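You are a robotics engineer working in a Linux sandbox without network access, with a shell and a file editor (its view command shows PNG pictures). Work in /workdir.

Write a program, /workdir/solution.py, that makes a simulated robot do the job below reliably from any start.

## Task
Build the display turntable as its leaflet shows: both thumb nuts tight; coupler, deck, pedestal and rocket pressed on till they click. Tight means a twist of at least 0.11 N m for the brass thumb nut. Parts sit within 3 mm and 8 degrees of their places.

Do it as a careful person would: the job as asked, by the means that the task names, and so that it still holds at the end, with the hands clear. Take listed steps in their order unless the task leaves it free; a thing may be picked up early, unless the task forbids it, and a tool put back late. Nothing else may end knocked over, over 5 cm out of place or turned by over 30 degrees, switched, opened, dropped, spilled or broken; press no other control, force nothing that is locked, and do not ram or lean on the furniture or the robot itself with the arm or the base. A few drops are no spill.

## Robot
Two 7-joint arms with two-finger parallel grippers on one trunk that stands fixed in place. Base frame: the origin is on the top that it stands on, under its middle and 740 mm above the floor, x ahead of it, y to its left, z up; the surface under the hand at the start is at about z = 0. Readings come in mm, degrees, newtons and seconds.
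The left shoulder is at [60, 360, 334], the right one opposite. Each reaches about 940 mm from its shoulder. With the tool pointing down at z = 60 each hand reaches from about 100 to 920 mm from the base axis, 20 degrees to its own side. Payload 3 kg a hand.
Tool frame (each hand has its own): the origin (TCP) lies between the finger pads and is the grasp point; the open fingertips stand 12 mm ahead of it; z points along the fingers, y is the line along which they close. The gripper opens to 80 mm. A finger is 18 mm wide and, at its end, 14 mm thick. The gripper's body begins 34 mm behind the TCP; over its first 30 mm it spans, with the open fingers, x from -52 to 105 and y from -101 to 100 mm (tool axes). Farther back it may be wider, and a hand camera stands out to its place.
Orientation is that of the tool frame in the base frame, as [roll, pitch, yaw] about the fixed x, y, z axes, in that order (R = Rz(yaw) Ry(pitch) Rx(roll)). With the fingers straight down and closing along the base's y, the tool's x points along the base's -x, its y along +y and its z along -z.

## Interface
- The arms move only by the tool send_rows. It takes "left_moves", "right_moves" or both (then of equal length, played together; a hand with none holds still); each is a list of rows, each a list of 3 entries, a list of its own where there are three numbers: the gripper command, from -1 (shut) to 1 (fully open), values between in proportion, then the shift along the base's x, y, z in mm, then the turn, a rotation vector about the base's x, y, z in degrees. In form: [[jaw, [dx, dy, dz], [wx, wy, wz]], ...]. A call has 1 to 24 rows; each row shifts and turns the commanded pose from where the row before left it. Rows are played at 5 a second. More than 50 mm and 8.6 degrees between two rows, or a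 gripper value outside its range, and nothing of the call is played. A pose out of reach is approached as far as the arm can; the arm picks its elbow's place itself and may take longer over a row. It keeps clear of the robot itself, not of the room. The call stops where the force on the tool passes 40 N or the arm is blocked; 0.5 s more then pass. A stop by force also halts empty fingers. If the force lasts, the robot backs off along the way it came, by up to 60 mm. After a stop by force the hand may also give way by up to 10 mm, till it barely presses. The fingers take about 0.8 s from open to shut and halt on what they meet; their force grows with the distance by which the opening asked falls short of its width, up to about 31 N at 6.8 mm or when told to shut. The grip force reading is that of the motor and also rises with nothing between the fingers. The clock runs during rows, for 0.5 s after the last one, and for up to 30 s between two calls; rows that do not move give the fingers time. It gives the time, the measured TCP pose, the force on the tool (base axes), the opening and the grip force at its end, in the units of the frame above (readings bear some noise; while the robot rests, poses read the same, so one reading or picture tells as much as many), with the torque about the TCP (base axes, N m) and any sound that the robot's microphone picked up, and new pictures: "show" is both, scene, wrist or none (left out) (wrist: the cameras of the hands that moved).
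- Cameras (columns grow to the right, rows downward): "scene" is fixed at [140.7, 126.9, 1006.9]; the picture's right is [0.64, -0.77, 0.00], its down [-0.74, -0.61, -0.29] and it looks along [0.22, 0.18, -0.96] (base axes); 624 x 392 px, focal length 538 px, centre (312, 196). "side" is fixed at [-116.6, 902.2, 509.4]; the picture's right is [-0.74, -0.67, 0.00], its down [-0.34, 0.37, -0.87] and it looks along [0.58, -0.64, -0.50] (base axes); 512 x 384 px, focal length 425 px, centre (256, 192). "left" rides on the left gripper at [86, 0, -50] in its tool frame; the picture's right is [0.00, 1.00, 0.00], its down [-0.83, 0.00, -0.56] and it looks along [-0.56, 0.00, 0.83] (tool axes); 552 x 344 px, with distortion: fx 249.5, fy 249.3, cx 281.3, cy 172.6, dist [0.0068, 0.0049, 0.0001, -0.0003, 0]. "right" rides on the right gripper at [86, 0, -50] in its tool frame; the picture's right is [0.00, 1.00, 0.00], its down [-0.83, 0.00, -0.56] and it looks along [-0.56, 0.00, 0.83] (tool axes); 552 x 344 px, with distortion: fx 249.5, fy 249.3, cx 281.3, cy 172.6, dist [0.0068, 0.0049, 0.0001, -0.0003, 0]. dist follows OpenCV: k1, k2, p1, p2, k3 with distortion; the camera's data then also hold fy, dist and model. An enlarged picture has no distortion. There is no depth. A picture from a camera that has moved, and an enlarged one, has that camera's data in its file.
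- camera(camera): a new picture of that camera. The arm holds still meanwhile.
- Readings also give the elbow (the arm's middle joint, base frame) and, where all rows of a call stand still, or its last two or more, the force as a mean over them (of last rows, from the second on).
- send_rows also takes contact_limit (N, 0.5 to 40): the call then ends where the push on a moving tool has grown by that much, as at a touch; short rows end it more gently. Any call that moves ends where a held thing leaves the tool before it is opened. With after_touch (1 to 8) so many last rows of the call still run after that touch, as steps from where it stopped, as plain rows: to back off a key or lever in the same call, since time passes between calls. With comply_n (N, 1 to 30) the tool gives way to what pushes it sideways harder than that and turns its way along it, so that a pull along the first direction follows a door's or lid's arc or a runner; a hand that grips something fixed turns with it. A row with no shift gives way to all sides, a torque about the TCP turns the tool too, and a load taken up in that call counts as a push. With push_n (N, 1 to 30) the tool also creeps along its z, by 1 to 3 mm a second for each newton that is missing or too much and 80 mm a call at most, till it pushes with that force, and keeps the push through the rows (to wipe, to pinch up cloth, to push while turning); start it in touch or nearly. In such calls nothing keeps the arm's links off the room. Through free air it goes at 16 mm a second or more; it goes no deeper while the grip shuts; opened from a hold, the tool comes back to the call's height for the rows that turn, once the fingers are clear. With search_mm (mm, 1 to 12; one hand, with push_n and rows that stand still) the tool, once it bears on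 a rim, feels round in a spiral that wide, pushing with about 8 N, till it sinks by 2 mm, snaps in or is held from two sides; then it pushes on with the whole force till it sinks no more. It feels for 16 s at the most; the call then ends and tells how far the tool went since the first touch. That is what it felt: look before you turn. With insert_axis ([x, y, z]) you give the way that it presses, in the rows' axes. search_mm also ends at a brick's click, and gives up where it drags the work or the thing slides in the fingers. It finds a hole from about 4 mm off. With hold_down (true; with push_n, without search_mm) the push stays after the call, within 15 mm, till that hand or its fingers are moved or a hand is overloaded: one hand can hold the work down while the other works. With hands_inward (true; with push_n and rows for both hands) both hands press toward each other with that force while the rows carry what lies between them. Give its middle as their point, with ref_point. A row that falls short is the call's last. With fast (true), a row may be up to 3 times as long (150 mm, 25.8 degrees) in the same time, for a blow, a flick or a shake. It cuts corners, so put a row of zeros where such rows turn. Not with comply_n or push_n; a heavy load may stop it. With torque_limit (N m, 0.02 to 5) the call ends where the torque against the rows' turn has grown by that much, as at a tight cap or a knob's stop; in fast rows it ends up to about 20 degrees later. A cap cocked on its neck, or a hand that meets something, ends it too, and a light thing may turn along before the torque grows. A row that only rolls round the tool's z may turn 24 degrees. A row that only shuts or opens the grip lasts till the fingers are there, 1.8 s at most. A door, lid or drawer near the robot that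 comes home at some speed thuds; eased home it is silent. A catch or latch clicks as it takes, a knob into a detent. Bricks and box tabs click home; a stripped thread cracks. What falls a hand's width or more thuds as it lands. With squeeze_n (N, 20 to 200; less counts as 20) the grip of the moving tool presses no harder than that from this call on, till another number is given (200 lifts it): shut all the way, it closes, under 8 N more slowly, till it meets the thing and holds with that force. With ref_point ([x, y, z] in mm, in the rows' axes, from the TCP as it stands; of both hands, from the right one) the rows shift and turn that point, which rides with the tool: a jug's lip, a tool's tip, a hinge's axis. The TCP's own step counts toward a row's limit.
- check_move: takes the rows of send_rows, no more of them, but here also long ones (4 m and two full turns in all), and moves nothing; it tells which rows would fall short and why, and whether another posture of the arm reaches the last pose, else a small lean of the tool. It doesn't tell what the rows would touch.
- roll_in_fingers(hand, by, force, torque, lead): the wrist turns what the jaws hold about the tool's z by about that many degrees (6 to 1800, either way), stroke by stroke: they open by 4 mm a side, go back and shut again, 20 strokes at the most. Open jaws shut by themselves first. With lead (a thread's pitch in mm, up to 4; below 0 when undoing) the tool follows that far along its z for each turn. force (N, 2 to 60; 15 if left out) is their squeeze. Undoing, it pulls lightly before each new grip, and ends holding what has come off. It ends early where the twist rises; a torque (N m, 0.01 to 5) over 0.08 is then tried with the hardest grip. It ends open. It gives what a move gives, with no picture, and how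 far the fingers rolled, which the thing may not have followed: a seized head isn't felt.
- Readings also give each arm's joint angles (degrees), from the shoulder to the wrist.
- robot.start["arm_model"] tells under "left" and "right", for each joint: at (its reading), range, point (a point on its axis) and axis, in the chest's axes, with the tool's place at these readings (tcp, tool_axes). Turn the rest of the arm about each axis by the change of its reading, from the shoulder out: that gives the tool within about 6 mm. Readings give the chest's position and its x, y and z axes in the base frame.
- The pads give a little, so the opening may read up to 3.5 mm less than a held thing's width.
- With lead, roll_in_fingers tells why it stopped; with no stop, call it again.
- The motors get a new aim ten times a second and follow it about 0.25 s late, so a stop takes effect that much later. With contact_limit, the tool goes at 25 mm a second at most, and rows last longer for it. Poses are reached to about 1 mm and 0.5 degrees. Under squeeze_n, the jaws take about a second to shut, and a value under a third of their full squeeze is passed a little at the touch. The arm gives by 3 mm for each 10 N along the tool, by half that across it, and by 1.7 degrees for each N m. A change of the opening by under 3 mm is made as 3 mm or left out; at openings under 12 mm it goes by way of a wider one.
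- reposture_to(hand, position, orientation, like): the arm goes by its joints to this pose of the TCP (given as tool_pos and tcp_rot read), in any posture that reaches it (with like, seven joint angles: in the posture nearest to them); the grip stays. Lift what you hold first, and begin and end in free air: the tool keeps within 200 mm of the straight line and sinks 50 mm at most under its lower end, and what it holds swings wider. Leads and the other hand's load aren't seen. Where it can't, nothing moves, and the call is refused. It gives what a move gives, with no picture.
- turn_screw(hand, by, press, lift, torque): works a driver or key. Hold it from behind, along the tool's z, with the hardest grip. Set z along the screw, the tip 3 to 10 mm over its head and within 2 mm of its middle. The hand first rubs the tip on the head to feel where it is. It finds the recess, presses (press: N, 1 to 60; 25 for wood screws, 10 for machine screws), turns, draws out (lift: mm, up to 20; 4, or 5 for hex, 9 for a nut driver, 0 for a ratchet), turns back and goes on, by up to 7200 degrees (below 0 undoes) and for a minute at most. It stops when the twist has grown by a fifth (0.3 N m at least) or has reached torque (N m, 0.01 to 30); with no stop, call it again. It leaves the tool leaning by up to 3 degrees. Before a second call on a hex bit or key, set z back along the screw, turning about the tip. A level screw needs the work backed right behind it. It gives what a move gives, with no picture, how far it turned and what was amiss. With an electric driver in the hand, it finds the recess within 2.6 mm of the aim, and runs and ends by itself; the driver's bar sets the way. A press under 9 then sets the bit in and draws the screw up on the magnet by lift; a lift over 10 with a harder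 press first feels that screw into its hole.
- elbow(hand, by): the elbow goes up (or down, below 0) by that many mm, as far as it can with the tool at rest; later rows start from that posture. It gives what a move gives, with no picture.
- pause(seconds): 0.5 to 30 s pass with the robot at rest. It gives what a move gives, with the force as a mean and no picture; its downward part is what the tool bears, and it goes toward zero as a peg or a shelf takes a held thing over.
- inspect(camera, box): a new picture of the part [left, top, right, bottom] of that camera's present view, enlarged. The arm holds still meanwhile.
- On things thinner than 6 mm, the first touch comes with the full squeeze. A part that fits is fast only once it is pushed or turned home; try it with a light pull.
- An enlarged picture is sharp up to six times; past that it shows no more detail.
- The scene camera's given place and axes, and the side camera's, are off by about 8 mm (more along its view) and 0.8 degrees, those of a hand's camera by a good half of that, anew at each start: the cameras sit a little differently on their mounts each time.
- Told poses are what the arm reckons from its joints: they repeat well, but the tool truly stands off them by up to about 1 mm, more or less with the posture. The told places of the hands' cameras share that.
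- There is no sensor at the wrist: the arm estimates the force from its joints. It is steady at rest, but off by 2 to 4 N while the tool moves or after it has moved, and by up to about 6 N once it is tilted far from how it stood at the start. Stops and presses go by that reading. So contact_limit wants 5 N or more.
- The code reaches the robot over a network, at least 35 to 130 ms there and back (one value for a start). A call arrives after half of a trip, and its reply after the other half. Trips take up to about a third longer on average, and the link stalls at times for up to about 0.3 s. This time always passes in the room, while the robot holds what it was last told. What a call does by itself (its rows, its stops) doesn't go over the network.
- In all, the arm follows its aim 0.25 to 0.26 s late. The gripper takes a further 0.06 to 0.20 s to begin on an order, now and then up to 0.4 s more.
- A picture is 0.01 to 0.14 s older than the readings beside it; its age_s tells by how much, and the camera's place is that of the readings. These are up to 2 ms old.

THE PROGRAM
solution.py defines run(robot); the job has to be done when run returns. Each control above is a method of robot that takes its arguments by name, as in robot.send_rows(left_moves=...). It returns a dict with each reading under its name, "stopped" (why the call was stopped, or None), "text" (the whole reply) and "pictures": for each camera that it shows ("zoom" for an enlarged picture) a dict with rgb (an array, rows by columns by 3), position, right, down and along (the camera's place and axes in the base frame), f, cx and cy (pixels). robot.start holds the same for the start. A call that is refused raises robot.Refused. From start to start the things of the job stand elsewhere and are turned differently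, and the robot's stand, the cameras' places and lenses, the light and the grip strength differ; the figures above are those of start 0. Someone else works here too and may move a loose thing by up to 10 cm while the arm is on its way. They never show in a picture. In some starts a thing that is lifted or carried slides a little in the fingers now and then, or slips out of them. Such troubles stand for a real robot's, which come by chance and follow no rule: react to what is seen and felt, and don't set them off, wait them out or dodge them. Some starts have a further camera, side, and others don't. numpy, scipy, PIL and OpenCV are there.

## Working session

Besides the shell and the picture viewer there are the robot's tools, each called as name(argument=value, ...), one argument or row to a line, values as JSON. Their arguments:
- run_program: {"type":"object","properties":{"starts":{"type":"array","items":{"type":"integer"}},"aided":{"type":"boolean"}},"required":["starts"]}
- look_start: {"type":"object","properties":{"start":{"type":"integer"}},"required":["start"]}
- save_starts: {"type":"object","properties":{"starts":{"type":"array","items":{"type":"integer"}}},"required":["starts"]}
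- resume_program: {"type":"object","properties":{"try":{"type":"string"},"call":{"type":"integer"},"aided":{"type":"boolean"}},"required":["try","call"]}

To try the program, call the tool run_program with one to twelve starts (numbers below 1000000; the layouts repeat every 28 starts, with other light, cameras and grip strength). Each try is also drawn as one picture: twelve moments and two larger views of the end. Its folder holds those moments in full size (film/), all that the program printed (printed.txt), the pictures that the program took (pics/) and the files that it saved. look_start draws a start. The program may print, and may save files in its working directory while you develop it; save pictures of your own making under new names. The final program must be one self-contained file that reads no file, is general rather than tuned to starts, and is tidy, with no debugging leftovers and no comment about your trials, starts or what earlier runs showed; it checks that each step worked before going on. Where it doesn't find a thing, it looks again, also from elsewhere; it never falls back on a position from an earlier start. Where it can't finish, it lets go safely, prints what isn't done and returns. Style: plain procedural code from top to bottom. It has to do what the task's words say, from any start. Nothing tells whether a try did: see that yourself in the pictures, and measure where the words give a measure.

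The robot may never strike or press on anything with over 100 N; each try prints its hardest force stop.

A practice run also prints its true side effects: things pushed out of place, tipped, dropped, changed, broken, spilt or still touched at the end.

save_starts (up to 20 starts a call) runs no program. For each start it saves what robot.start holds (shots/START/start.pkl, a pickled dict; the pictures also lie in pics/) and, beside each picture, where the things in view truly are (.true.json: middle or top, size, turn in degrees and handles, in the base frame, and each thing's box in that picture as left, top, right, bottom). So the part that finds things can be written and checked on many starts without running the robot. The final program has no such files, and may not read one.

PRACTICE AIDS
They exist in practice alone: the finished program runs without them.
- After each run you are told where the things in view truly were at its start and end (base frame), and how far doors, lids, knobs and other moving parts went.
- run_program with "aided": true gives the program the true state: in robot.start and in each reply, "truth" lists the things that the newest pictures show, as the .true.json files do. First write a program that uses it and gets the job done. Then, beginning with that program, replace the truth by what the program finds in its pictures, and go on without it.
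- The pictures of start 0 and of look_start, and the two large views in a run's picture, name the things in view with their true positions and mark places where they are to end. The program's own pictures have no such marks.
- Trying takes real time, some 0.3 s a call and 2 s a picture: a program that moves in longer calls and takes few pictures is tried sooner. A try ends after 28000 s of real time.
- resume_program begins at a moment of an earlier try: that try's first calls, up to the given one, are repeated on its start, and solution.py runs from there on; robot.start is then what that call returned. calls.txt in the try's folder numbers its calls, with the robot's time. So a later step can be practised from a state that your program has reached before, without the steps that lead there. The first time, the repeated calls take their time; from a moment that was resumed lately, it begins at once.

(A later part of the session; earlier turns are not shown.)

```bash
cd /workdir && cat src/f_arm.py src/g_planning.py
```

```text
# ---------------------------------------------------------------- the left arm: postures and the room round it

SHOULDER = np.array([60.0, 360.0, 334.0])
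SIGNS = np.array([-1, 1, -1, 1, -1, 1, -1])
LIMITS = np.array([(-164, 164), (-99, 99), (-164, 164), (6, 174), (-164, 164), (-33, 179), (-209, 119)])
UPPER_ARM, FOREARM, ELBOW_OFFSET, WRIST_OFFSET, HAND_LENGTH = 316, 384, 82.5, 88, 207
HAND_BOXES = np.array([[(-26, -104, -60), (26, 104, -32)], [(-34, -104, -110), (34, 104, -60)], [(70, -18, -82), (108, 18, -38)],
                       [(-54, -18, -90), (-28, 18, -46)], [(30, -18, -110), (90, 18, -60)]])
HAND_CORNERS = np.vstack([box(*corners.T) for corners in np.r_[HAND_BOXES, finger_boxes(40)]])
HAND_BALLS = np.array([(0, y, z, 28) for y in (-75, -25, 25, 75) for z in (-62, -88)]
                      + [(88, 0, -52, 17), (-40, 0, -68, 18), (0, 15, -8, 17), (0, -15, -8, 17)])
# What the arm keeps clear of: its own base, the trunk and the base of the right arm, as (x, y, z, radius).
FIXED_BALLS = np.array([(60, 360, 0, 106), (60, 360, 40, 106), (60, 360, 85, 100), (60, 360, 130, 100), (-20, 360, 44, 103),
                        (60, 360, 174, 85), (60, 360, 214, 85), (30, 0, 20, 62), (30, 0, 100, 62)]
                       + [(30, 0, z, 24) for z in range(160, 900, 40)] + [(60, -360, z, 110) for z in range(0, 700, 100)])
HOVER, TRAVEL_HEIGHT = 70, 175


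def angle_round(axis, a, b):
    return np.degrees(np.arctan2((np.cross(a, b) * axis).sum(-1), (a * b).sum(-1)))


def links(joints):
    """For rows of joint angles: the seven joint axes, the elbow, the wrist and the tool's pose."""
    angles = np.radians(joints * SIGNS).T[..., None]
    axes = [np.array([0.0, 1.0, 0.0]), UP + np.zeros((len(joints), 3))]
    for angle in angles[:6]:
        axes.append(axes[-2] * np.cos(angle) + np.cross(axes[-1], axes[-2]) * np.sin(angle))
    upper, hinge, fore, pitch, z = axes[3:]
    outward = np.cross(pitch, z)
    x = outward * np.cos(angles[6]) + np.cross(z, outward) * np.sin(angles[6])
    elbow = SHOULDER + UPPER_ARM * upper + ELBOW_OFFSET * np.cross(hinge, upper)
    wrist = elbow + FOREARM * fore - ELBOW_OFFSET * np.cross(hinge, fore)
    tool = np.tile(np.eye(4), (len(joints), 1, 1))
    tool[:, :3] = np.stack([x, np.cross(z, x), z, wrist + HAND_LENGTH * z - WRIST_OFFSET * outward], 2)
    return np.stack(axes[1:], 1), elbow, wrist, tool


def postures(pose):
    """Rows of joint angles that put the tool at this pose, a few for each angle of the last joint."""
    last, branch, side = np.array(np.meshgrid(np.arange(*LIMITS[6], 4), (1, -1), (1, -1))).reshape(3, -1, 1)
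    x, y, z, at = pose[:3].T
    outward = np.cos(np.radians(last)) * x + np.sin(np.radians(last)) * y
    pitch, reach = np.cross(z, outward), at - HAND_LENGTH * z + WRIST_OFFSET * outward - SHOULDER
    a, b, c = np.hypot(UPPER_ARM, ELBOW_OFFSET), np.hypot(FOREARM, ELBOW_OFFSET), norm(reach, axis=1, keepdims=True)
    along, slant = reach / c, (reach / c * pitch).sum(1, keepdims=True)
    with np.errstate(invalid="ignore", divide="ignore"):
        at_wrist = np.arccos((b * b + c * c - a * a) / (2 * b * c)) + np.arctan2(ELBOW_OFFSET, FOREARM)
        at_shoulder = np.arccos((a * a + c * c - b * b) / (2 * a * c)) + np.arctan2(ELBOW_OFFSET, UPPER_ARM)
        share, across = -slant / np.tan(at_wrist) / np.sqrt(1 - slant ** 2), unit(pitch - slant * along)
        across = share * across + branch * np.sqrt(1 - share ** 2) * np.cross(along, across)
        fore, upper = np.cos(at_wrist) * along + np.sin(at_wrist) * across, np.cos(at_shoulder) * along - np.sin(at_shoulder) * across
        hinge, swing = np.cross(along, across), side * unit(np.cross(UP, upper))
        joints = SIGNS * np.c_[angle_round(UP, np.array([0, 1, 0]), swing), angle_round(swing, UP, upper),
                               angle_round(upper, swing, hinge), angle_round(hinge, upper, fore), angle_round(fore, hinge, pitch),
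                               angle_round(pitch, fore, z), -last]
        return joints[((joints > LIMITS[:, 0]) & (joints < LIMITS[:, 1])).all(1)]


def follow(joints, pose):
    """Where rows of joint angles end up when the tool moves on to a nearby pose, and whether each gets there."""
    start = joints
    for _ in range(3):
        axes, elbow, wrist, tool = links(joints)
        pivots = np.stack([SHOULDER + 0 * elbow] * 3 + [elbow, wrist, wrist, tool[:, :3, 3]], 1)
        slopes = np.concatenate([np.cross(axes, tool[:, None, :3, 3] - pivots), 200 * axes], 2) * SIGNS[:, None]
        error = np.c_[pose[:3, 3] - tool[:, :3, 3], 100 * np.cross(tool[:, :3, :3], pose[None, :3, :3], axis=1).sum(2)]
        step = slopes @ np.linalg.solve(slopes.transpose(0, 2, 1) @ slopes + 20 * np.eye(6), error[..., None])
        joints = joints + np.degrees(step[..., 0])
    return joints, (norm(error, axis=1) < 3) & (abs(joints - start).max(1) < 35)


def balls(centres, radii):
    return np.dstack([np.stack(centres, 1), np.tile(radii, (len(centres[0]), 1))])


def arm_room(joints, obstacles, carried=None):
    """For rows of joint angles: how far (mm, or degrees) the arm stays from its limits, from itself and from the obstacles.

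    The hand counts against the obstacles only where `carried` gives the points of its load (which may be none).
    """
    axes, elbow, wrist, tool = links(joints)
    _, swing, upper, hinge, fore, pitch, z = axes.transpose(1, 0, 2)
    flange = tool[:, :3, 3] - HAND_LENGTH * z
    shoulder = balls([SHOULDER + 35 * swing - 70 * UP] + [SHOULDER + d * swing for d in (-65, 0, 65)]
                     + [SHOULDER + d * upper for d in (70, 130, 190)], [77] * 7)
    lower_arm = balls([elbow + d * hinge for d in (-55, 55)] + [wrist - d * fore for d in (310, 260, 210)], [55] * 5)
    wrist = balls([wrist - d * fore - 80 * pitch for d in (160, 110, 60)] + [wrist + d * pitch for d in (-75, -30, 15)]
                  + [flange + d * z for d in (-35, 15, 65)], [30, 30, 30, 36, 36, 70, 36, 36, 36])
    hand = np.r_[HAND_BALLS, np.zeros((0, 4)) if carried is None else np.c_[carried, np.full(len(carried), 3)]]
    hand = balls([tool[:, :3] @ np.r_[ball[:3], 1] for ball in hand], hand[:, 3])

    def gaps(a, b):
        return (norm(a[:, :, None, :3] - b[:, None, :, :3], axis=3) - a[:, :, None, 3] - b[:, None, :, 3]).min((1, 2))

    def from_obstacles(a):
        return (np.minimum(obstacles.query(a[..., :3], distance_upper_bound=135)[0], a[..., 2]) - a[..., 3]).min(1) - 25

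    far = np.hstack([wrist, hand])
    return np.min([np.minimum(joints - LIMITS[:, 0], LIMITS[:, 1] - joints).min(1) * 2 - 6, gaps(far, shoulder),
                   gaps(np.hstack([lower_arm, far]), FIXED_BALLS[None]), from_obstacles(lower_arm) - 40,
                   from_obstacles(wrist if carried is None else far)], axis=0)


def hand_room(points, pose, opening, heights=(0,)):
    """How far the hand stays from these points, at this pose and at these heights above it."""
    boxes = np.r_[HAND_BOXES, finger_boxes(opening)]
    corners = moved(pose, HAND_CORNERS)
    points = points[((points > corners.min(0) - 12) & (points < corners.max(0) + (12, 12, 12 + max(heights)))).all(1)]
    points = np.vstack([points - height * UP for height in heights])
    points = moved(inv(pose), points[points[:, 2] > corners[:, 2].min() - 12])
    outside = np.maximum(boxes[:, None, 0] - points, points - boxes[:, None, 1])
    return norm(np.maximum(outside, 0), axis=2).min(initial=12)


def lowest_of_hand(pose):
    return moved(pose, HAND_CORNERS)[:, 2].min()


def column(pose, obstacles, present, turns=(), least=HOVER):
    """The best way to come straight down on this tool pose, and to turn there: its cost, and the posture to start from."""
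    joints = postures(pose)
    joints = joints[abs(joints[:, 2]) < 120]
    if not len(joints):
        return np.inf, None
    room, best = arm_room(joints, obstacles), (np.inf, None)
    heights = [*np.arange(0, least, 35), *np.unique(np.linspace(least, max(least, TRAVEL_HEIGHT - pose[2, 3]), 3))]
    for height in heights:
        joints, room = joints[room > -6], room[room > -6]
        if not len(joints):
            break
        joints, reached = follow(joints, raised(pose, height))
        room = np.where(reached, np.minimum(room, arm_room(joints, obstacles)), -np.inf)
        turned = joints
        for turn in turns if height == 0 else ():
            turned, reached = follow(turned, pose @ spin(turn))
            room = np.where(reached, np.minimum(room, arm_room(turned, obstacles)), -np.inf)
        cost = (0.15 * abs(joints[:, 2]) + 0.03 * abs(joints - present).sum(1) + np.maximum(0, 15 - room) + 4 * np.maximum(0, 3 - room)
                + 0.15 * (heights[-1] - height) + np.where(room > -6, 0, np.inf))
        if height >= least and cost.min() < best[0]:
            best = cost.min(), joints[cost.argmin()]
    return best


def between(start, goal):
    return np.linspace(start, goal, int(abs(goal - start).max() / 4) + 2)


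def route(start, goal, obstacles, carried):
    """Postures to go through, joint by joint, so that the arm and its load stay clear."""
    least = min(0, *arm_room(np.array([start, goal]), obstacles, carried)) - 2
    chance = np.random.default_rng(0)
    detours = [[]] + [[np.clip(start + (goal - start) * chance.uniform(0.1, 0.9) + chance.normal(0, spread, 7) * (1, 1, 0.5, 1, 1, 1, 1),
                               LIMITS[:, 0] + 8, LIMITS[:, 1] - 8)] for spread in np.linspace(5, 45, 400)]
    for detour in detours:
        stops = [start, *detour, goal]
        if arm_room(np.array(stops), obstacles, carried).min() > least and \
                all(arm_room(between(a, b), obstacles, carried).min() > least for a, b in zip(stops, stops[1:])):
            return [joints for a, b in zip(stops, stops[1:]) for joints in legs(a, b)]
    raise RuntimeError("there is no clear way for the arm")


def legs(start, goal):
    """Cut a joint move into pieces over which the tool goes nearly straight."""
    path = links(between(start, goal))[3][:, :3, 3]
    off_line = norm(np.cross(path - path[0], unit(path[-1] - path[0])), axis=1).max()
    if max(off_line, norm(path - path[0], axis=1).max() - norm(path[-1] - path[0])) < 130 and path[:, 2].min() > path[[0, -1], 2].min() - 30:
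        return [goal]
    return legs(start, (start + goal) / 2) + legs((start + goal) / 2, goal)


# ---------------------------------------------------------------- choosing grasps and places

PAD, GAP = 3.5, 10
RISE = (0, 10, 20, 32, 45, 58, HOVER)


def joints_now(cell):
    return np.array(cell.now["left_joint angles"], float)


def surroundings(cell, without=None):
    """Everything that stands on the top, as points, and thinned out for the arm's coarser checks."""
    points = np.vstack([-999 * UP] + [moved(thing.pose, thing.shape.skin) for thing in cell.things if thing is not without])
    return SimpleNamespace(points=points, tree=cKDTree(np.unique((points / 14).round(), axis=0) * 14), known={})


def approach(cell, around, pose, width):
    """How to bring the hand down on this pose, with the fingers round this width: its cost and the posture to start from."""
    key = (pose * [20, 20, 20, 2] + 0.001).round().astype(int).tobytes(), width
    if key not in around.known:
        cost, joints, room = np.inf, None, hand_room(around.points, pose, width + GAP, RISE)
        if room > 1.5:
            cost, joints = column(pose, around.tree, joints_now(cell))
            failures = sum(distance < 12 and angle < 12 for distance, angle in (apart(pose, other) for other in cell.failed))
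            cost += max(0, 12 - room) + 4 * max(0, 4 - room) + 80 * failures
        around.known[key] = SimpleNamespace(cost=cost, joints=joints, pose=pose)
    return around.known[key]


def cheapest(options):
    return min((option for option in options if option and option.cost < np.inf), key=lambda option: option.cost, default=None)


def slant_of(hold):
    """How far the fingers lean from the axis of a part that they hold; `hold` is the part's pose in the tool frame."""
    return 180 - lean_of(hold)


def grasp_groups(thing):
    """The ways to take the thing, the most natural first: (cost, grip, hold, tool poses that differ only in yaw)."""
    lean, axis, groups = lean_of(thing.pose), thing.pose[:3, 2], []
    for number, place in enumerate(KINDS[thing.name].grips):
        if place.closing:
            ways = [[thing.pose[:3, :3] @ place.closing]]
        elif abs(axis[2]) > 0.99:
            ways = [[(thing.pose @ spin(turn))[:3, 1] for turn in range(0, 360, 15)]]
        else:
            ways = [[np.cross(UP, axis)], [np.cross(axis, UP)]]
        for each, (rank, height), lift, pitch in product(ways, enumerate(place.heights), (0, 2, 4) if 45 < lean < 135 else (0,), range(-45, 61, 5)):
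            if abs(unit(each[0])[2]) < 0.15:
                cost = abs(pitch) + 4 * rank + 2 * lift + (0 if place.mounts else 5) + number
                groups.append((cost, place, moved(thing.pose, (*place.at, height)) + lift * UP, pitch, each))
    own = moved(thing.pose, thing.shape.skin)
    for cost, place, middle, pitch, ways in sorted(groups, key=lambda group: group[0]):
        poses = [pointing_down(middle, np.degrees(np.arctan2(-x, y)), pitch) @ frame((0, 0, -PAD)) for x, y, _ in ways]
        hold = inv(poses[0]) @ thing.pose
        # The pads' grooves would twist a round part that leans only a little from them.
        grooved = not place.closing and 3 < min(slant_of(hold), 180 - slant_of(hold)) < 28
        if not grooved and lowest_of_hand(poses[0]) > 1.8:
            poses = [pose for pose in poses if hand_room(own, pose, place.width + 2.5) > 0.6]
            if poses:
                yield cost, place, hold, poses


def plan_mount(cell, around, name, seat, hold, width):
    """How to bring a part that is held so onto its seat, turned in whichever way suits the arm."""
    options = []
    for turn in np.arange(0, 360, 360 / (KINDS[name].symmetry or 24)):
        way = approach(cell, around, cell.plinth.pose @ seat @ spin(turn) @ inv(hold), width - 3)
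        options.append(SimpleNamespace(**vars(way), seat=seat @ spin(turn)))
    return cheapest(options)


def plan_direct(cell, thing, seat):
    """The best grasp from which the thing can go straight onto its seat."""
    around, known, best = surroundings(cell, thing), KINDS[thing.name], None
    for cost, place, hold, poses in grasp_groups(thing):
        if best and 2 * cost + 25 > best.cost:
            break
        for pose in poses if place.mounts and slant_of(hold) <= known.most_slant else ():
            way = approach(cell, around, pose, place.width)
            onward = way.cost < np.inf and plan_mount(cell, around, thing.name, seat, inv(pose) @ thing.pose, place.width)
            best = cheapest([best, onward and SimpleNamespace(
                cost=2 * cost + way.cost + onward.cost, joints=way.joints, pose=pose, grip=place, slant=slant_of(hold), direct=True)])
    return best


def set_down_pose(thing, hold):
    """A tool pose over the origin that stands the held thing on the top, or else lays it on its side, and the lean that is left."""
    upright, lean = np.degrees(np.arctan2(hold[0, 2], -hold[2, 2])), lean_of(thing.pose)
    for rest in [lean] if thing.name == "rocket" else [0, 90] if lean > 60 else [0]:
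        ideal = upright - np.copysign(rest, upright)
        for left in np.arange(0, 21 if thing.name != "rocket" else 5, 2.5):
            pitch = ideal - np.copysign(left, ideal)
            pose = pointing_down((0, 0, 0), 0, pitch)
            corners = moved(pose @ hold, thing.shape.corners)
            middle = moved(pose @ hold, thing.shape.middle)
            pose = frame((-middle[0], -middle[1], -corners[:, 2].min())) @ pose
            if -45 < pitch < 62 and lowest_of_hand(pose) > 2:
                return SimpleNamespace(pose=pose, rest=rest, left=left, radius=norm((corners - middle)[:, :2], axis=1).max())
    return None


def free_spots(cell, around, near, radius):
    """Places on the bare top, well within the arm's reach, with room for a thing of this radius."""
    taken = cv2.medianBlur(cell.wood, 5) < 0.4
    rows, columns = np.int32(np.round((around.points[:, :2] - GROUND[0, 0, :2]) / CELL)).T
    taken[np.clip(rows, 0, taken.shape[0] - 1), np.clip(columns, 0, taken.shape[1] - 1)] = True
    room = cv2.distanceTransform(np.uint8(~taken), cv2.DIST_L2, 5) * CELL - radius
    reach = norm(GROUND[..., :2] - SHOULDER[:2], axis=2)
    cost = 0.06 * norm(GROUND - near, axis=2) - np.minimum(room, 50) + 0.5 * np.maximum(0, 320 - reach)
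    cost[(room < 10) | (reach < 220) | (reach > 660) | (GROUND[..., 0] < 130)] = np.inf
    for _ in range(8):
        if cost.min() < np.inf:
            spot = GROUND.reshape(-1, 3)[cost.argmin()]
            cost[norm(GROUND - spot, axis=2) < 45] = np.inf
            yield spot


def plan_set_down(cell, thing, hold, width, seat):
    """Where and how to put the held thing down so that it can be taken again for its seat."""
    around, stand, options = surroundings(cell, thing), set_down_pose(thing, hold), []
    for spot in free_spots(cell, around, middle_of(thing), stand.radius) if stand else ():
        ways = [approach(cell, around, frame(spot, (0, 0, yaw)) @ stand.pose, width) for yaw in range(0, 360, 20)]
        for way in sorted((way for way in ways if way.cost < np.inf), key=lambda way: way.cost)[:3 if KINDS[thing.name].symmetry else 1]:
            pose = way.pose @ hold
            if stand.rest < 45:
                pose = settled(thing.shape, frame(pose[:3, 3], (0, 0, np.degrees(np.arctan2(pose[1, 0], pose[0, 0])))), 0)
            saved, thing.pose = thing.pose, pose
            options.append(SimpleNamespace(**vars(way), result=pose, onward=plan_direct(cell, thing, seat)))
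            thing.pose = saved
            if options[-1].onward or stand.rest == 90:
                return options[-1]
    return options[0] if options else None


def plan_grasp(cell, thing, seat):
    """The grasp to take next: one for the seat if there is a good one, else one for putting the thing down anew."""
    direct = plan_direct(cell, thing, seat)
    if direct and direct.slant <= KINDS[thing.name].easy_slant:
        return direct
    around, best = surroundings(cell, thing), None
    for cost, place, hold, poses in grasp_groups(thing):
        if best and cost + 10 > best.cost:
            break
        stand = set_down_pose(thing, hold)
        if stand:
            cost += 2 * stand.left + 2 * stand.rest * (thing.name != "rocket")
            for way in (approach(cell, around, pose, place.width) for pose in poses):
                best = cheapest([best, SimpleNamespace(cost=cost + way.cost, joints=way.joints, pose=way.pose, grip=place, direct=False)])
    if best and direct:
        down = plan_set_down(cell, thing, inv(best.pose) @ thing.pose, best.grip.width, seat)
        return best if down and down.onward and down.onward.slant < direct.slant - 8 else direct
    return best or direct


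def plan_strokes(cell, nut):
    """The widest sweep of the wrist over a nut on its stud, and the way down to where each stroke starts."""
    around = surroundings(cell, nut)
    at = nut.pose[:3, 3] + (KINDS["nut"].grips[0].heights[0] + PAD) * UP
    yaws = np.arange(0, 360, 12)
    rooms = np.array([hand_room(around.points, pointing_down(at + (NUT_TIGHT - nut.pose[2, 3]) * UP, yaw), 27) for yaw in yaws])
    best = None
    for sweep, (k, yaw) in product((120, 96, 72, 48, 24), enumerate(yaws)):
        room, pose, cost = rooms[np.arange(k - sweep // 12, k + 1)].min(), pointing_down(at, yaw), 6000 / sweep
        if room > 1.5 and not (best and cost + 10 > best.cost):
            way, joints = column(pose, around.tree, joints_now(cell), range(24, sweep + 1, 24))
            best = cheapest([best, SimpleNamespace(cost=cost + way + 8 * max(0, 5 - room), joints=joints, pose=pose, sweep=sweep, room=room)])
    return best
```

```bash
cd /workdir && cat dev.py t11.py t13.py t15.py explib.py
```

```text
import pickle,glob,time,sys
def load(*names):
    g={}
    exec('\n'.join(open(f).read() for f in sorted(glob.glob('src/*.py')) if f[4] in names),g); return g
globals().update(load(*'abc'))
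np.set_printoptions(precision=2,suppress=True,linewidth=200)
def vec(T): return np.r_[T[:3,3],turn_of(T)]
def camT(p):
    T=np.eye(4); T[:3,:3]=Rotation.from_matrix(np.array([p['right'],p['down'],p['along']]).T).as_matrix(); T[:3,3]=p['position']; return T
def readT(r,h):
    T=np.eye(4); T[:3,:3]=Rotation.from_euler('xyz',r[h+'_tcp_rot'],degrees=True).as_matrix(); T[:3,3]=r[h+'_tool_pos']; return T
def mkview(p,fix=np.eye(4)):
    return SimpleNamespace(told=camT(p),camera=camT(p)@fix,f=p['f'],centre=np.array([p['cx'],p['cy']])-0.5,rgb=p['rgb'],size=np.array(p['rgb'].shape[1::-1]),image=cv2.GaussianBlur(p['rgb'].astype(np.float32),(0,0),0.8),screens=[])
def draw(view,items,scale=2,screens=()):
    im=cv2.resize(np.uint8(view.image)[:,:,::-1],None,fx=scale,fy=scale,interpolation=cv2.INTER_CUBIC)
    for m,T in items:
        for a in (outline(view,m,T,screens)[1]+0.5)*scale-0.5: cv2.circle(im,(int(a[0]*16),int(a[1]*16)),8,(255,0,255),-1,cv2.LINE_AA,4)
    return im
RUNS=sorted(glob.glob('runs/03[12]_*'))
from dev import *; from mont import mont
import itertools
def fing(w):
    lines=[((3,10.8),(8.5,10.8)),((9.55,7),(9.55,-5)),((14.35,6),(14.35,-4))]
    return make_shape([(None,box((0,1),(0,1),(-101,-100)))],[(np.array([(8.75,s*(w/2+y),z) for y,z in l]),np.array([1.,0,0])) for l in lines for s in (1,-1)],0.4)
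def search(v,w):
    pairs=[((y,9.9),(y,11.9)) for y in np.linspace(3,8.5,6)]+[((8.8,z),(10.3,z)) for z in np.linspace(-5,7,6)]+[((6,z),(13,z)) for z in np.linspace(-4,6,3)]
    pts=np.array([[(8.75,s*(w/2+y),z) for y,z in pair] for pair in pairs for s in (1,-1)])
    sh=np.array(list(itertools.product(np.arange(-10,10.1,0.5),repeat=3)))
    px=np.int32(np.clip(project(v,pts+sh[:,None,None])+0.5,0,v.size-1)); b=np.log(v.image.mean(2)+6)[px[...,1],px[...,0]]
    sc=np.clip(b[...,1]-b[...,0],-0.6,0.6).mean(1)/0.6; k=sc.argmax()
    return sh[k],sc[k],sc[norm(sh-sh[k],axis=1)>2.5].max()
out={}; ims=[]
for r in RUNS:
    D=pickle.load(open(r+'/L.pkl','rb')); L=D['L']; Mt=inv(readT(D['now'],'left'))@camT(D['start']['left'])
    F=[p for p in L if p['name']=='finger']; w=F[0]['read']['left_opening']; m=fing(w); res=[]
    for p in F:
        v=mkview(p); v.camera=Mt; t0=time.time()
        d,s1,s2=search(v,w); T,sc=fit([v],m,frame(d),np.array([1,1,1,0,0,0.5]),1,about=(0,0,0)); res.append((d,round(s1,2),round(s2,2),vec(T)[:3],round(sc,2)))
    ims.append(draw(v,[(m,T)],0.7))
    M=inv(T)@Mt; fv=v; P=[p for p in L if p['name']=='plinth']; t=[t for t in D['truth'] if 'plinth' in t['name']][0]
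    msg=''
    if P:
        pv=mkview(P[0]); tool=pv.told@inv(Mt); PL=frame((*t['centre'][:2],0),(0,0,t['yaw']))
        for it in range(2):
            pv.camera=tool@M
            PL,s1=fit([pv],SHAPES['plinth'],PL,np.array([6,6,3,1,1,2]),6)
            tilt=turn_of(PL@inv(spin(np.degrees(np.arctan2(PL[1,0],PL[0,0])))))
            C=frame(pv.camera[:3,3],-tilt)@frame(-pv.camera[:3,3]); M=inv(tool)@C@pv.camera; PL=C@PL
            fv.camera=M; T,sc=fit([fv],m,np.eye(4),np.array([3,3,3,0,0,1]),1.5,about=(0,0,0)); M=inv(T)@M
        msg=f"plinth {vec(PL)[:3]-[*t['centre'][:2],0]} {vec(PL)[5]-t['yaw']:.1f} {s1:.2f} {sc:.2f}"
    print(r[-2:],*res[-1],'|',*res[0][1:],msg); out[r]=inv(Mt)@M
pickle.dump(out,open('fix031.pkl','wb')); mont(ims,'v/a.png',4,True)
import os; from dev import *; from mont import mont
globals().update(load(*'abcde'))
FIX=pickle.load(open('fix031.pkl','rb')); ims=[]
FS=finger_shape(80)
sel=sys.argv[1:] 
for r in RUNS:
    if (sel and r[-2:] not in sel) or RUNS.index(r)%2==int(os.environ.get("H",2)): continue
    D=pickle.load(open(r+'/L.pkl','rb')); fx=FIX[r] if r[-2:] not in ('42','53','30') else np.eye(4); Mt=inv(readT(D['now'],'left'))@camT(D['start']['left'])
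    V=[mkview(p,fx) for p in D['L'] if p['name']=='z2']; g=white_balance(V); t0=time.time()
    for v in V:
        v.image=v.image*g; v.screens=[(FS,v.told@inv(Mt))]; read_colours(v)
    t1=time.time(); A=detect(V,['plinth'])[:1]; A+=detect(V,['rack','deck'],A); A+=find_leaflets(V,A[0].pose[0,3]+90); t2=time.time()
    B=detect(V,['spacer','motor','nut','post','coupler','pedestal','rocket'],A); t3=time.time()
    TR=[t for t in D['truth'] if t['name'].replace('chart','leaflet').split()[-1] in SHAPES]; used=set(); out=[]
    for th in A+B:
        m=moved(th.pose,th.shape.middle); c=[(norm(m[:2]-t['centre'][:2]),i) for i,t in enumerate(TR) if t['name'].replace('chart','leaflet').endswith(th.name)]
        d,i=min(c) if c else (999,-1)
        if d<(15 if th.name!='leaflet' else 60): used.add(i); out.append(f"{th.name[:3]}{th.sureness:.2f}"+(f"(d{d:.0f})" if d>5 else '')+(f"(t{lean_of(th.pose):.0f})" if abs(lean_of(th.pose)-TR[i].get('tilt',0))>5 else ''))
        else: out.append(f"FALSE:{th.name}{th.sureness:.2f}@{m[0]:.0f},{m[1]:.0f}")
    print(r[-2:],f"{t1-t0:.1f} {t2-t1:.1f} {t3-t2:.1f}",*out,*[f"MISS:{t['name'].split()[-1]}@{t['centre'][0]:.0f},{t['centre'][1]:.0f}" for i,t in enumerate(TR) if i not in used],flush=True)
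    if sel: ims+=[draw(v,[(t.shape,t.pose) for t in A+B],1) for v in V]
if sel and ims: mont(ims,'v/a.png',4,True,0.8); print([(t['name'],np.round(t['centre']),t.get('size'),t.get('yaw')) for t in D['truth'] if t['name'].split()[-1] not in SHAPES or 'leaf' in t['name']])
import json,os
from dev import *
globals().update(load(*'abcdefg'))
def layout(s):
    th={}
    for f in sorted(glob.glob(f'shots/{s}/pics/*.true.json')):
        for t in json.load(open(f))['things']: th[(t['name'],tuple(t['centre']))]=t
    out=[]
    for t in th.values():
        k=t['name'].split()[-1]
        if k not in SHAPES: continue
        if k=='leaflet': T=frame((*t['centre'][:2],0),(0,0,t['yaw']))
        else:
            T=frame(t['centre'],(0,0,t['yaw']))@frame(turn=(0,t['tilt'],0))@spin(45 if t['tilt']==95 else 0)@frame(-np.array([11 if k=='motor' else 0,0,t['size'][2]/2]))
            T=settled(SHAPES[k],T,7.8 if k=='spacer' and t['centre'][2]>15 else 0)
        out.append(thing_at(k,T))
    P=[t for t in out if t.name=='plinth'][0]
    if not any(t.name=='leaflet' for t in out): out.append(thing_at('leaflet',frame({1:(630,427,0),9:(582,393,0)}.get(s,(634,round((P.pose[1,3]-20)/50)*50+20,0)),(0,0,-90))))
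    return out,P
def pitch(T): return np.degrees(np.arctan2(T[2,0],-T[2,2]))
if __name__=='__main__':
  for s in map(int,sys.argv[1:]):
    things,P=layout(s); L=[t for t in things if t.name=='leaflet'][0]; t0=time.time()
    wood=np.float32((GROUND[...,1]<L.pose[1,3]+315)&(GROUND[...,0]<L.pose[0,3]-96)&(GROUND[...,1]>L.pose[1,3]-380)&(GROUND[...,0]>60))
    cell=SimpleNamespace(things=things,plinth=P,wood=wood,failed=[],now={'left_joint angles':[0,0,0,120,0,60,0]}); out=[]
    for name,seat in STEPS:
        c=[t for t in things if t.name==name]
        if not c: out.append(name[:3]+':absent'); continue
        th=c[0]; msg=name[:3]
        for k in range(3):
            g=plan_grasp(cell,th,seat)
            if not g: msg+=f':NOGRASP@{th.pose[0,3]:.0f},{th.pose[1,3]:.0f}'; break
            hold=inv(g.pose)@th.pose; msg+=f":{g.cost:.0f}"+(f"p{pitch(g.pose):.0f}" if abs(pitch(g.pose))>1 else '')+('f' if abs(g.joints[4])>90 else '')
            if g.direct:
                m=plan_mount(cell,surroundings(cell,th),name,seat,hold,g.grip.width); seat=m.seat; msg+=('>f' if abs(m.joints[4])>90 else '')+(f">p{pitch(m.pose):.0f}" if abs(pitch(m.pose))>1 else ''); break
            d=plan_set_down(cell,th,hold,g.grip.width,seat)
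            if not d: msg+=':NOSPOT'; break
            msg+=f"(S p{pitch(d.pose):.0f} l{lean_of(d.pose@hold):.0f})"; th.pose=d.result
        th.pose=P.pose@seat
        if name=='nut':
            w=plan_strokes(cell,th); msg+=f"[{w.sweep} r{w.room:.0f} c{w.cost:.0f}]" if w else '[NOSWEEP]'; seat=raised(seat,NUT_TIGHT-NUT_LOOSE)
        things.remove(th); P.shape=joined(P.shape,th.shape,seat); out.append(msg)
    print(s,f"{time.time()-t0:.0f}s",*out,flush=True)
import numpy as np, cv2, pickle
from scipy.spatial.transform import Rotation as Rot
S={}
def note(r):
    for k,v in r.items():
        if k!='pictures': S[k]=v
    return r
def pose(h):
    return np.array(S[h+'_tool_pos'],float), Rot.from_euler('xyz',S[h+'_tcp_rot'],degrees=True).as_matrix()
def down(yaw,pitch=0):
    # tool x toward -x at yaw 0; pitch>0 leans the fingers toward the camera side
    return Rot.from_euler('z',yaw,degrees=True).as_matrix()@np.diag([-1.,1,-1])@Rot.from_euler('y',pitch,degrees=True).as_matrix()
JAW={'left':1,'right':1}
def move(robot,h,p,R=None,jaw=None,step=45,**kw):
    p0,R0=pose(h)
    if R is None: R=R0
    if jaw is not None: JAW[h]=jaw
    d=np.array(p,float)-p0; w=Rot.from_matrix(R@R0.T).as_rotvec(degrees=True)
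    n=int(max(1,np.ceil(np.linalg.norm(d)/step),np.ceil(np.linalg.norm(w)/8.4)))
    rows=[[JAW[h],(d/n).tolist(),(w/n).tolist()]]*n
    for i in range(0,n,24):
        r=note(robot.send_rows(**{h+'_moves':rows[i:i+24]},**kw))
        if r['stopped']: print('STOP',r['stopped']); break
    return r
def save(name,pic):
    cv2.imwrite(name+'.png',pic['rgb'][:,:,::-1]); pickle.dump(pic,open(name+'.pkl','wb'))
def proj(pic,P):
    d=np.asarray(P,float)-pic['position']; z=d@pic['along']
    return np.stack([pic['cx']+pic['f']*(d@pic['right'])/z,pic['cy']+pic['f']*(d@pic['down'])/z],-1)
def zoom_at(robot,cam,pic,P,size):
    u=proj(pic,P); z=(np.asarray(P)-pic['position'])@pic['along']
    hh=size/2*pic['f']/z; hw=hh*1.6
    H,W=pic['rgb'].shape[:2]
    box=[int(max(0,u[0]-hw)),int(max(0,u[1]-hh)),int(min(W,u[0]+hw)),int(min(H,u[1]+hh))]
    return robot.inspect(camera=cam,box=box)['pictures']['zoom']
CAMP=np.array([86.,0,-50]); CAMA=np.array([-0.56,0,0.83]); CAMA/=np.linalg.norm(CAMA)
def lookpose(P,dist,yaw,pitch=0):
    R=down(yaw,pitch)
    return np.asarray(P,float)-R@(CAMP+dist*CAMA),R
LOG=open('log.txt','w')
def log(*a): print(*a,file=LOG,flush=True)
np.set_printoptions(precision=2,suppress=True,linewidth=200)
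def rpy(R): return Rot.from_matrix(R).as_euler('xyz',degrees=True).tolist()
def goto(robot,h,p,R):
    p=np.asarray(p,float); q,L=postures(h,p,R,2)
    if len(q)==0: return None
    marg=np.minimum(q-RANGE[:,0],RANGE[:,1]-q).min(1)
    c=abs(q[:,2])+abs(q[:,4])+0.3*abs(q-S[h+'_joint angles']).sum(1)+30*np.maximum(0,6-marg)
    a=q[np.argmin(c)]
    try: return note(robot.reposture_to(hand=h,position=p.tolist(),orientation=rpy(R),like=a.tolist()))
    except robot.Refused as e: log('refused',p,a,e); return None
def rec(robot,h,L,name,P=None,size=None,box=None,**kw):
    p=robot.camera(camera=h)['pictures'][h] if P is not None else None
    z=zoom_at(robot,h,p,P,size) if P is not None else robot.inspect(camera=h,box=box)['pictures']['zoom']
    z=dict(z); z['read']=dict(S); z['read'].pop('text',0); z['read'].pop('truth',0); z['hand']=h; z['name']=name; z.update(kw); L.append(z)
```

```bash
cd /workdir && cat e15.py; echo ------; cat e14.py; echo -----; cat e13.py | head -80; echo ----; cat xl.py mkx.sh mont.py; ls runs | tail -30; cat runs/032*/calls.txt | head -30
```

```text
def snap(robot,h,L,name,box):
    r=robot.inspect(camera=h,box=[int(b) for b in box]); z=dict(r['pictures']['zoom']); z['read']={k:v for k,v in S.items() if k not in('text','truth','arm_model')}; z['hand']=h; z['name']=name; z['truth']=r.get('truth'); z['box']=box; L.append(z); return r
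def run(robot):
    note(robot.start); L=[]; TR={}
    start={k:{a:b for a,b in p.items() if a!='rgb'} for k,p in robot.start['pictures'].items()}
    note(robot.send_rows(left_moves=[[1,[0,0,25],[0,0,0]]]*3,right_moves=[[1,[0,0,30],[0,0,0]]]*3))
    r=goto(robot,'right',[400,-480,420],down(0)); log(st('right',r))
    h='left'; R=down(0,34)
    for y in (660,420,180,-60):
        r=goto(robot,h,np.array([370,y,470.])-R@CAMP,R); log(st(h,r),S[h+'_joint angles']); note(robot.pause(seconds=0.5))
        for t in snap(robot,h,L,'wide',[0,0,552,344])['truth']: TR[t['name'],tuple(t['centre'])]=t
        for k in range(2): snap(robot,h,L,'z2',[138,k*160,414,k*160+184])
        for k in range(3): snap(robot,h,L,'z3',[184,k*105,368,k*105+115])
        if y==180: snap(robot,h,L,'finger',[120,170,440,344])
    P=[t for t in TR.values() if 'plinth' in t['name']][0]['centre']; P=np.array([P[0],P[1],26.])
    for yaw in (0,-40,40,-90,90):
        q,R=lookpose(P,270,yaw,10)
        r=goto(robot,h,q,R)
        if r: log(st(h,r),S[h+'_joint angles']); note(robot.pause(seconds=0.5)); snap(robot,h,L,'plinth',[126,72,426,272]); snap(robot,h,L,'finger',[120,170,440,344]); break
    pickle.dump(dict(L=L,truth=list(TR.values()),start=start,now={k:v for k,v in robot.start.items() if k not in('pictures','truth')}),open('L.pkl','wb'))
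------
def ask(robot,h,p,R):
    p0,R0=pose(h); w=Rot.from_matrix(R@R0.T).as_rotvec(degrees=True)
    return robot.check_move(**{h+'_moves':[[-0.2,(np.array(p,float)-p0).tolist(),w.tolist()]]})['text']
def run(robot):
    note(robot.start); rng=np.random.default_rng(1)
    move(robot,'right',pose('right')[0]+[0,0,100]); goto(robot,'right',[400,-450,400],down(0)); log(S['right_joint angles'])
    goto(robot,'left',[400,380,250],down(0)); rows(robot,'left',[[0,0,0]],jaw=-0.2)
    D=[]
    while len(D)<1500:
        r=rng.uniform(105,260); a=rng.uniform(-100,100); z=rng.choice([12,25,45,65,100])
        p=np.array([60+r*np.cos(np.radians(a)),360+r*np.sin(np.radians(a)),z])
        pitch=rng.uniform(-35,65); yaw=rng.uniform(-180,180)
        if abs(pitch)>15: yaw=a+rng.uniform(-75,75)+(180 if pitch<0 else 0)
        R=down(yaw,pitch)
        if len(postures('left',p,R,4)[0])==0: continue
        D.append(('left',p,yaw,pitch,ask(robot,'left',p,R),S['right_joint angles']))
    for k in range(300):
        p=np.array([rng.uniform(100,300),rng.uniform(-180,150),rng.choice([12,25,45])]); pitch=rng.choice([0,0,20,45]); yaw=rng.uniform(-180,180); R=down(yaw,pitch)
        if len(postures('left',p,R,4)[0]): D.append(('left',p,yaw,pitch,ask(robot,'left',p,R),S['right_joint angles']))
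    goto(robot,'left',[60,850,420],down(90)); log(S['left_joint angles'])
    goto(robot,'right',[400,50,250],down(60)); rows(robot,'right',[[0,0,0]],jaw=-0.2)
    n=len(D)
    while len(D)<n+500:
        p=np.array([rng.uniform(130,330),rng.uniform(200,480),rng.choice([12,25,45,65])]); pitch=rng.choice([0,0,0,15,-15,30,45]); yaw=rng.uniform(-180,180); R=down(yaw,pitch)
        if len(postures('right',p,R,4)[0]): D.append(('right',p,yaw,pitch,ask(robot,'right',p,R),S['left_joint angles']))
    pickle.dump(D,open('D.pkl','wb'))
-----
import time,re
def ask(robot,h,p,R):
    p0,R0=pose(h); w=Rot.from_matrix(R@R0.T).as_rotvec(degrees=True)
    r=robot.check_move(**{h+'_moves':[[-0.2,(np.array(p,float)-p0).tolist(),w.tolist()]]})
    t=r['text']
    return t
def run(robot):
    note(robot.start)
    move(robot,'right',pose('right')[0]+[0,0,100]); goto(robot,'right',[400,-450,400],down(0))
    goto(robot,'left',[400,380,250],down(0)); rows(robot,'left',[[0,0,0]],jaw=-0.2)
    D=[]; t0=time.time()
    for p in ((169,402,30),(129,459,12),(242,372,46)):
        for pitch in (0,15,30,45,55):
            s=''
            for yaw in range(-180,180,20):
                t=ask(robot,'left',p,down(yaw,pitch)); D.append(('left',p,yaw,pitch,t))
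                s+=' .' if 'no clear' in t else ' o' if 'another' in t else ' ?' if 'short' in t else ' O'
            log(p,'%2d'%pitch,s,round(time.time()-t0,1))
    pickle.dump(D,open('D.pkl','wb'))
----
M0=frame((86.2,0,-50.2),(-26.8,-26.8,87.09))
FIX={'left':frame((0,0.84,-1.24))@frame((7.04,-0.31,8.13),(0.14,-0.14,0.57)),'right':frame((0,0.84,-1.24))@frame((-1.51,-3.26,-0.52),(-0.07,-0.02,0.02))}
def vec(T): return np.r_[T[:3,3],Rotation.from_matrix(T[:3,:3]).as_rotvec(degrees=True)]
def toolT(h):
    T=np.eye(4); T[:3,3],T[:3,:3]=pose(h); return T
def look(robot,h,P,size):
    cam=toolT(h)@M0@FIX[h]; c=moved(inv(cam),P); u=c[:2]/c[2]*249.5+[281.3,172.6]; hh=max(29,size/2*249.5/c[2]); hw=hh*1.6
    u=np.clip(u,[hw,hh],[552-hw,344-hh]) if hh<172 else np.array([276,172.])
    b=[int(max(0,u[0]-hw)),int(max(0,u[1]-hh)),int(min(552,u[0]+hw)),int(min(344,u[1]+hh))]
    v=mkview(robot.inspect(camera=h,box=b)['pictures']['zoom'],FIX[h]); v['tool']=v['told']@inv(M0); return v
NP=[0]
def shot(name,v,items,screens=()):
    NP[0]+=1; cv2.imwrite('%02d_%s.png'%(NP[0],name),draw(v,items,1,screens))
def st(h='left',r=None):
    return f"{np.array(S[h+'_tool_pos'])} {S[h+'_tcp_rot']} F{S[h+'_ft_force']} M{S[h+'_moment']} w{S[h+'_opening']} g{S[h+'_grip_force']} t{S['time']}"+(' | '+extra(r) if r else '')
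def extra(r): return '; '.join(l for l in r['text'].split('\n') if not l.startswith(('left','right','chest','time')) or 'hand' in l[:12])+(' STOP '+str(r['stopped']) if r['stopped'] else '')
def rows(robot,h,ds,jaw=None,**kw):
    if jaw is not None: JAW[h]=jaw
    return note(robot.send_rows(**{h+'_moves':[[JAW[h],list(map(float,d[:3])),list(map(float,d[3:])) or [0,0,0]] for d in ds]},**kw))
def locate(robot,h,name,T,size,yaw,dist=170,mid=(0,0,10),sig=(5,5,0.3,0,0,5)):
    q,R=lookpose(moved(T,mid),dist,yaw); goto(robot,h,q,R) or move(robot,h,q,R); note(robot.pause(seconds=0.5))
    v=look(robot,h,moved(T,mid),size); T,sc=fit([v],MOD[name],T,np.array(sig),[3,2,1.2,0.7,0.4,0.3],screens=[(fingers(S[h+'_opening']),v['tool'])])
    log('locate',name,vec(T),round(sc,2)); shot(name,v,[(MOD[name],T)]); return T,v
def inhand(robot,h,name,G,size,mid=(0,0,10),sig=(2,0.3,2,1,5,1)):
    v=look(robot,h,moved(toolT(h)@G,mid),size); scr=[(fingers(S[h+'_opening']),v['tool'])]
    T,sc=fit([v],MOD[name],v['tool']@G,np.array(sig),[2.5,1.5,1,0.6,0.4,0.3],v['tool'][:3,:3],inv(G)[:3,3],scr)
    G2=inv(v['tool'])@T; log('inhand',name,'change',vec(G2@inv(G)),round(sc,2)); shot('in_'+name,v,[(MOD[name],T)],scr); return G2
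def shift_to(robot,h,v,T,**kw):
    U=toolT(h); d=T[:3,3]-v['tool'][:3,3]; R=T[:3,:3]@v['tool'][:3,:3].T
    return move(robot,h,U[:3,3]+d,R@U[:3,:3],**kw)
def grab(robot,h,name,T,v,at,yaw,width,squeeze=200,pitch=0):
    W=np.eye(4); W[:3,:3]=down(yaw,pitch); W[:3,3]=moved(T,at); off=toolT(h)[:3,3]-v['tool'][:3,3]
    r=goto(robot,h,W[:3,3]+off+[0,0,90],W[:3,:3]); log('above',st(h,r),S[h+'_joint angles'])
    move(robot,h,W[:3,3]+off+[0,0,40],W[:3,:3],jaw=min(1,(width+12)/40-1)); r=move(robot,h,W[:3,3]+off,W[:3,:3],step=15,contact_limit=10); log('at',st(h,r))
    r=rows(robot,h,[[0,0,0]],jaw=-1,squeeze_n=squeeze); r=rows(robot,h,[[0,0,0]]*2); log('grab',st(h,r))
    r=move(robot,h,pose(h)[0]+[0,0,10],step=5); log('lift',st(h,r))
    r=move(robot,h,pose(h)[0]+[0,0,100],step=20); log('lift',st(h,r)); return inv(W)@T
def truthT(T,name,k=0):
    t=[t for t in T if t['name'].endswith(name)][k]; c=t['centre']; U=frame((c[0]+1,c[1]-0.6,0),(0,0,t['yaw']))
    return U@frame((-11,0,0)) if name=='motor' else U
def carry(robot,h,name,G,PL,goal,hover,size=50,mid=(0,0,10),sig=(2,0.3,2,1,5,1)):
    W=frame((0,0,hover+45))@PL@goal@inv(G); move(robot,h,np.r_[pose(h)[0][:2],max(W[2,3]+20,pose(h)[0][2])]); goto(robot,h,W[:3,3],W[:3,:3]); note(robot.pause(seconds=0.5))
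    G=inhand(robot,h,name,G,size,mid,sig)
    v=look(robot,h,moved(PL,(0,0,35)),190); scr=[(fingers(S[h+'_opening']),v['tool']),(MOD[name],v['tool']@G)]
    PL,sc=fit([v],MOD['plinth'],PL,np.array([5,5,1,0.1,0.1,3]),[3,2,1,0.6,0.4],screens=scr); log('plinth',vec(PL),round(sc,2)); shot('pl',v,[(MOD['plinth'],PL)],scr)
    r=shift_to(robot,h,v,frame((0,0,hover))@PL@goal@inv(G),step=15)
    v=look(robot,h,moved(PL@goal,(0,0,hover)),size); log('hover err',vec(inv(frame((0,0,hover))@PL@goal)@v['tool']@G),st(h,r)); shot('hover',v,[(MOD['plinth'],PL),(MOD[name],v['tool']@G)])
    return G,PL,v
def show(robot,h,name,size=70):
    cam=np.array([141.4,127.5,1019.8]); p=np.array([380,0,620.]); z=unit(cam-p)
    for a in range(0,360,45):
        x=unit(np.cross(z,[np.cos(np.radians(a)),np.sin(np.radians(a)),0])); R=np.c_[x,np.cross(z,x),z]
        p0,R0=pose(h); move(robot,h,np.r_[p0[:2],250])
        if goto(robot,h,p,R): break
    pic=robot.camera(camera='scene')['pictures']['scene']
    save('under_'+name,zoom_at(robot,'scene',pic,p+15*z,size+90))
    goto(robot,h,np.array([330,50,250.]),down(60))
def plinth_guess(): return frame((291.4,119.1,0),(0,0,-89.9))
#!/bin/bash
(cat explib.py; sed '/^if __name__/,$d' ik.py; cat vcore.py models.py xl.py; cat $1) > solution.py
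import cv2,sys,numpy as np,glob
def mont(files,out,cols=3,flip=False,scale=1,label=True):
    ims=[]
    for f in files:
        im=cv2.imread(f) if isinstance(f,str) else f
        if flip: im=im[::-1,::-1].copy()
        if scale!=1: im=cv2.resize(im,None,fx=scale,fy=scale,interpolation=cv2.INTER_CUBIC if scale>1 else cv2.INTER_AREA)
        if label and isinstance(f,str): cv2.putText(im,f.split('/')[-1][:-4],(3,14),0,0.45,(0,0,255),1)
        ims.append(im)
    H=max(i.shape[0] for i in ims); W=max(i.shape[1] for i in ims)
    rows=(len(ims)+cols-1)//cols
    M=np.zeros((rows*H,cols*W,3),np.uint8)
    for k,im in enumerate(ims): M[k//cols*H:k//cols*H+im.shape[0],k%cols*W:k%cols*W+im.shape[1]]=im
    cv2.imwrite(out,M)
if __name__=='__main__':
    a=sys.argv[1:]; flip='-f' in a; a=[x for x in a if x!='-f']
    sc=1
    if '-s' in a: i=a.index('-s'); sc=float(a[i+1]); a=a[:i]+a[i+2:]
    mont(a[2:],a[0],int(a[1]),flip,sc)
017_start26
018_start26
019_start26
020_start26
021_start26
022_start26
023_start26
024_start26
025_start26
026_start26
027_start26
028_start26
029_start26
030_start26
031_start28
031_start29
031_start30
031_start31
032_start34
032_start36
032_start37
032_start38
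032_start39
032_start40
032_start42
032_start43
032_start45
032_start48
032_start50
032_start53
1 1.2 s send_rows
2 4.3 s reposture_to
3 6.1 s reposture_to
4 7.3 s pause
5 7.4 s inspect
6 7.4 s inspect
7 7.5 s inspect
8 7.6 s inspect
9 7.7 s inspect
10 7.7 s inspect
11 9.6 s reposture_to
12 10.7 s pause
13 10.8 s inspect
14 10.8 s inspect
15 10.9 s inspect
16 11.0 s inspect
17 11.0 s inspect
18 11.1 s inspect
19 12.9 s reposture_to
20 14.0 s pause
21 14.1 s inspect
22 14.1 s inspect
23 14.2 s inspect
24 14.2 s inspect
25 14.3 s inspect
26 14.4 s inspect
27 14.5 s inspect
28 16.7 s reposture_to
29 17.8 s pause
30 17.9 s inspect
```

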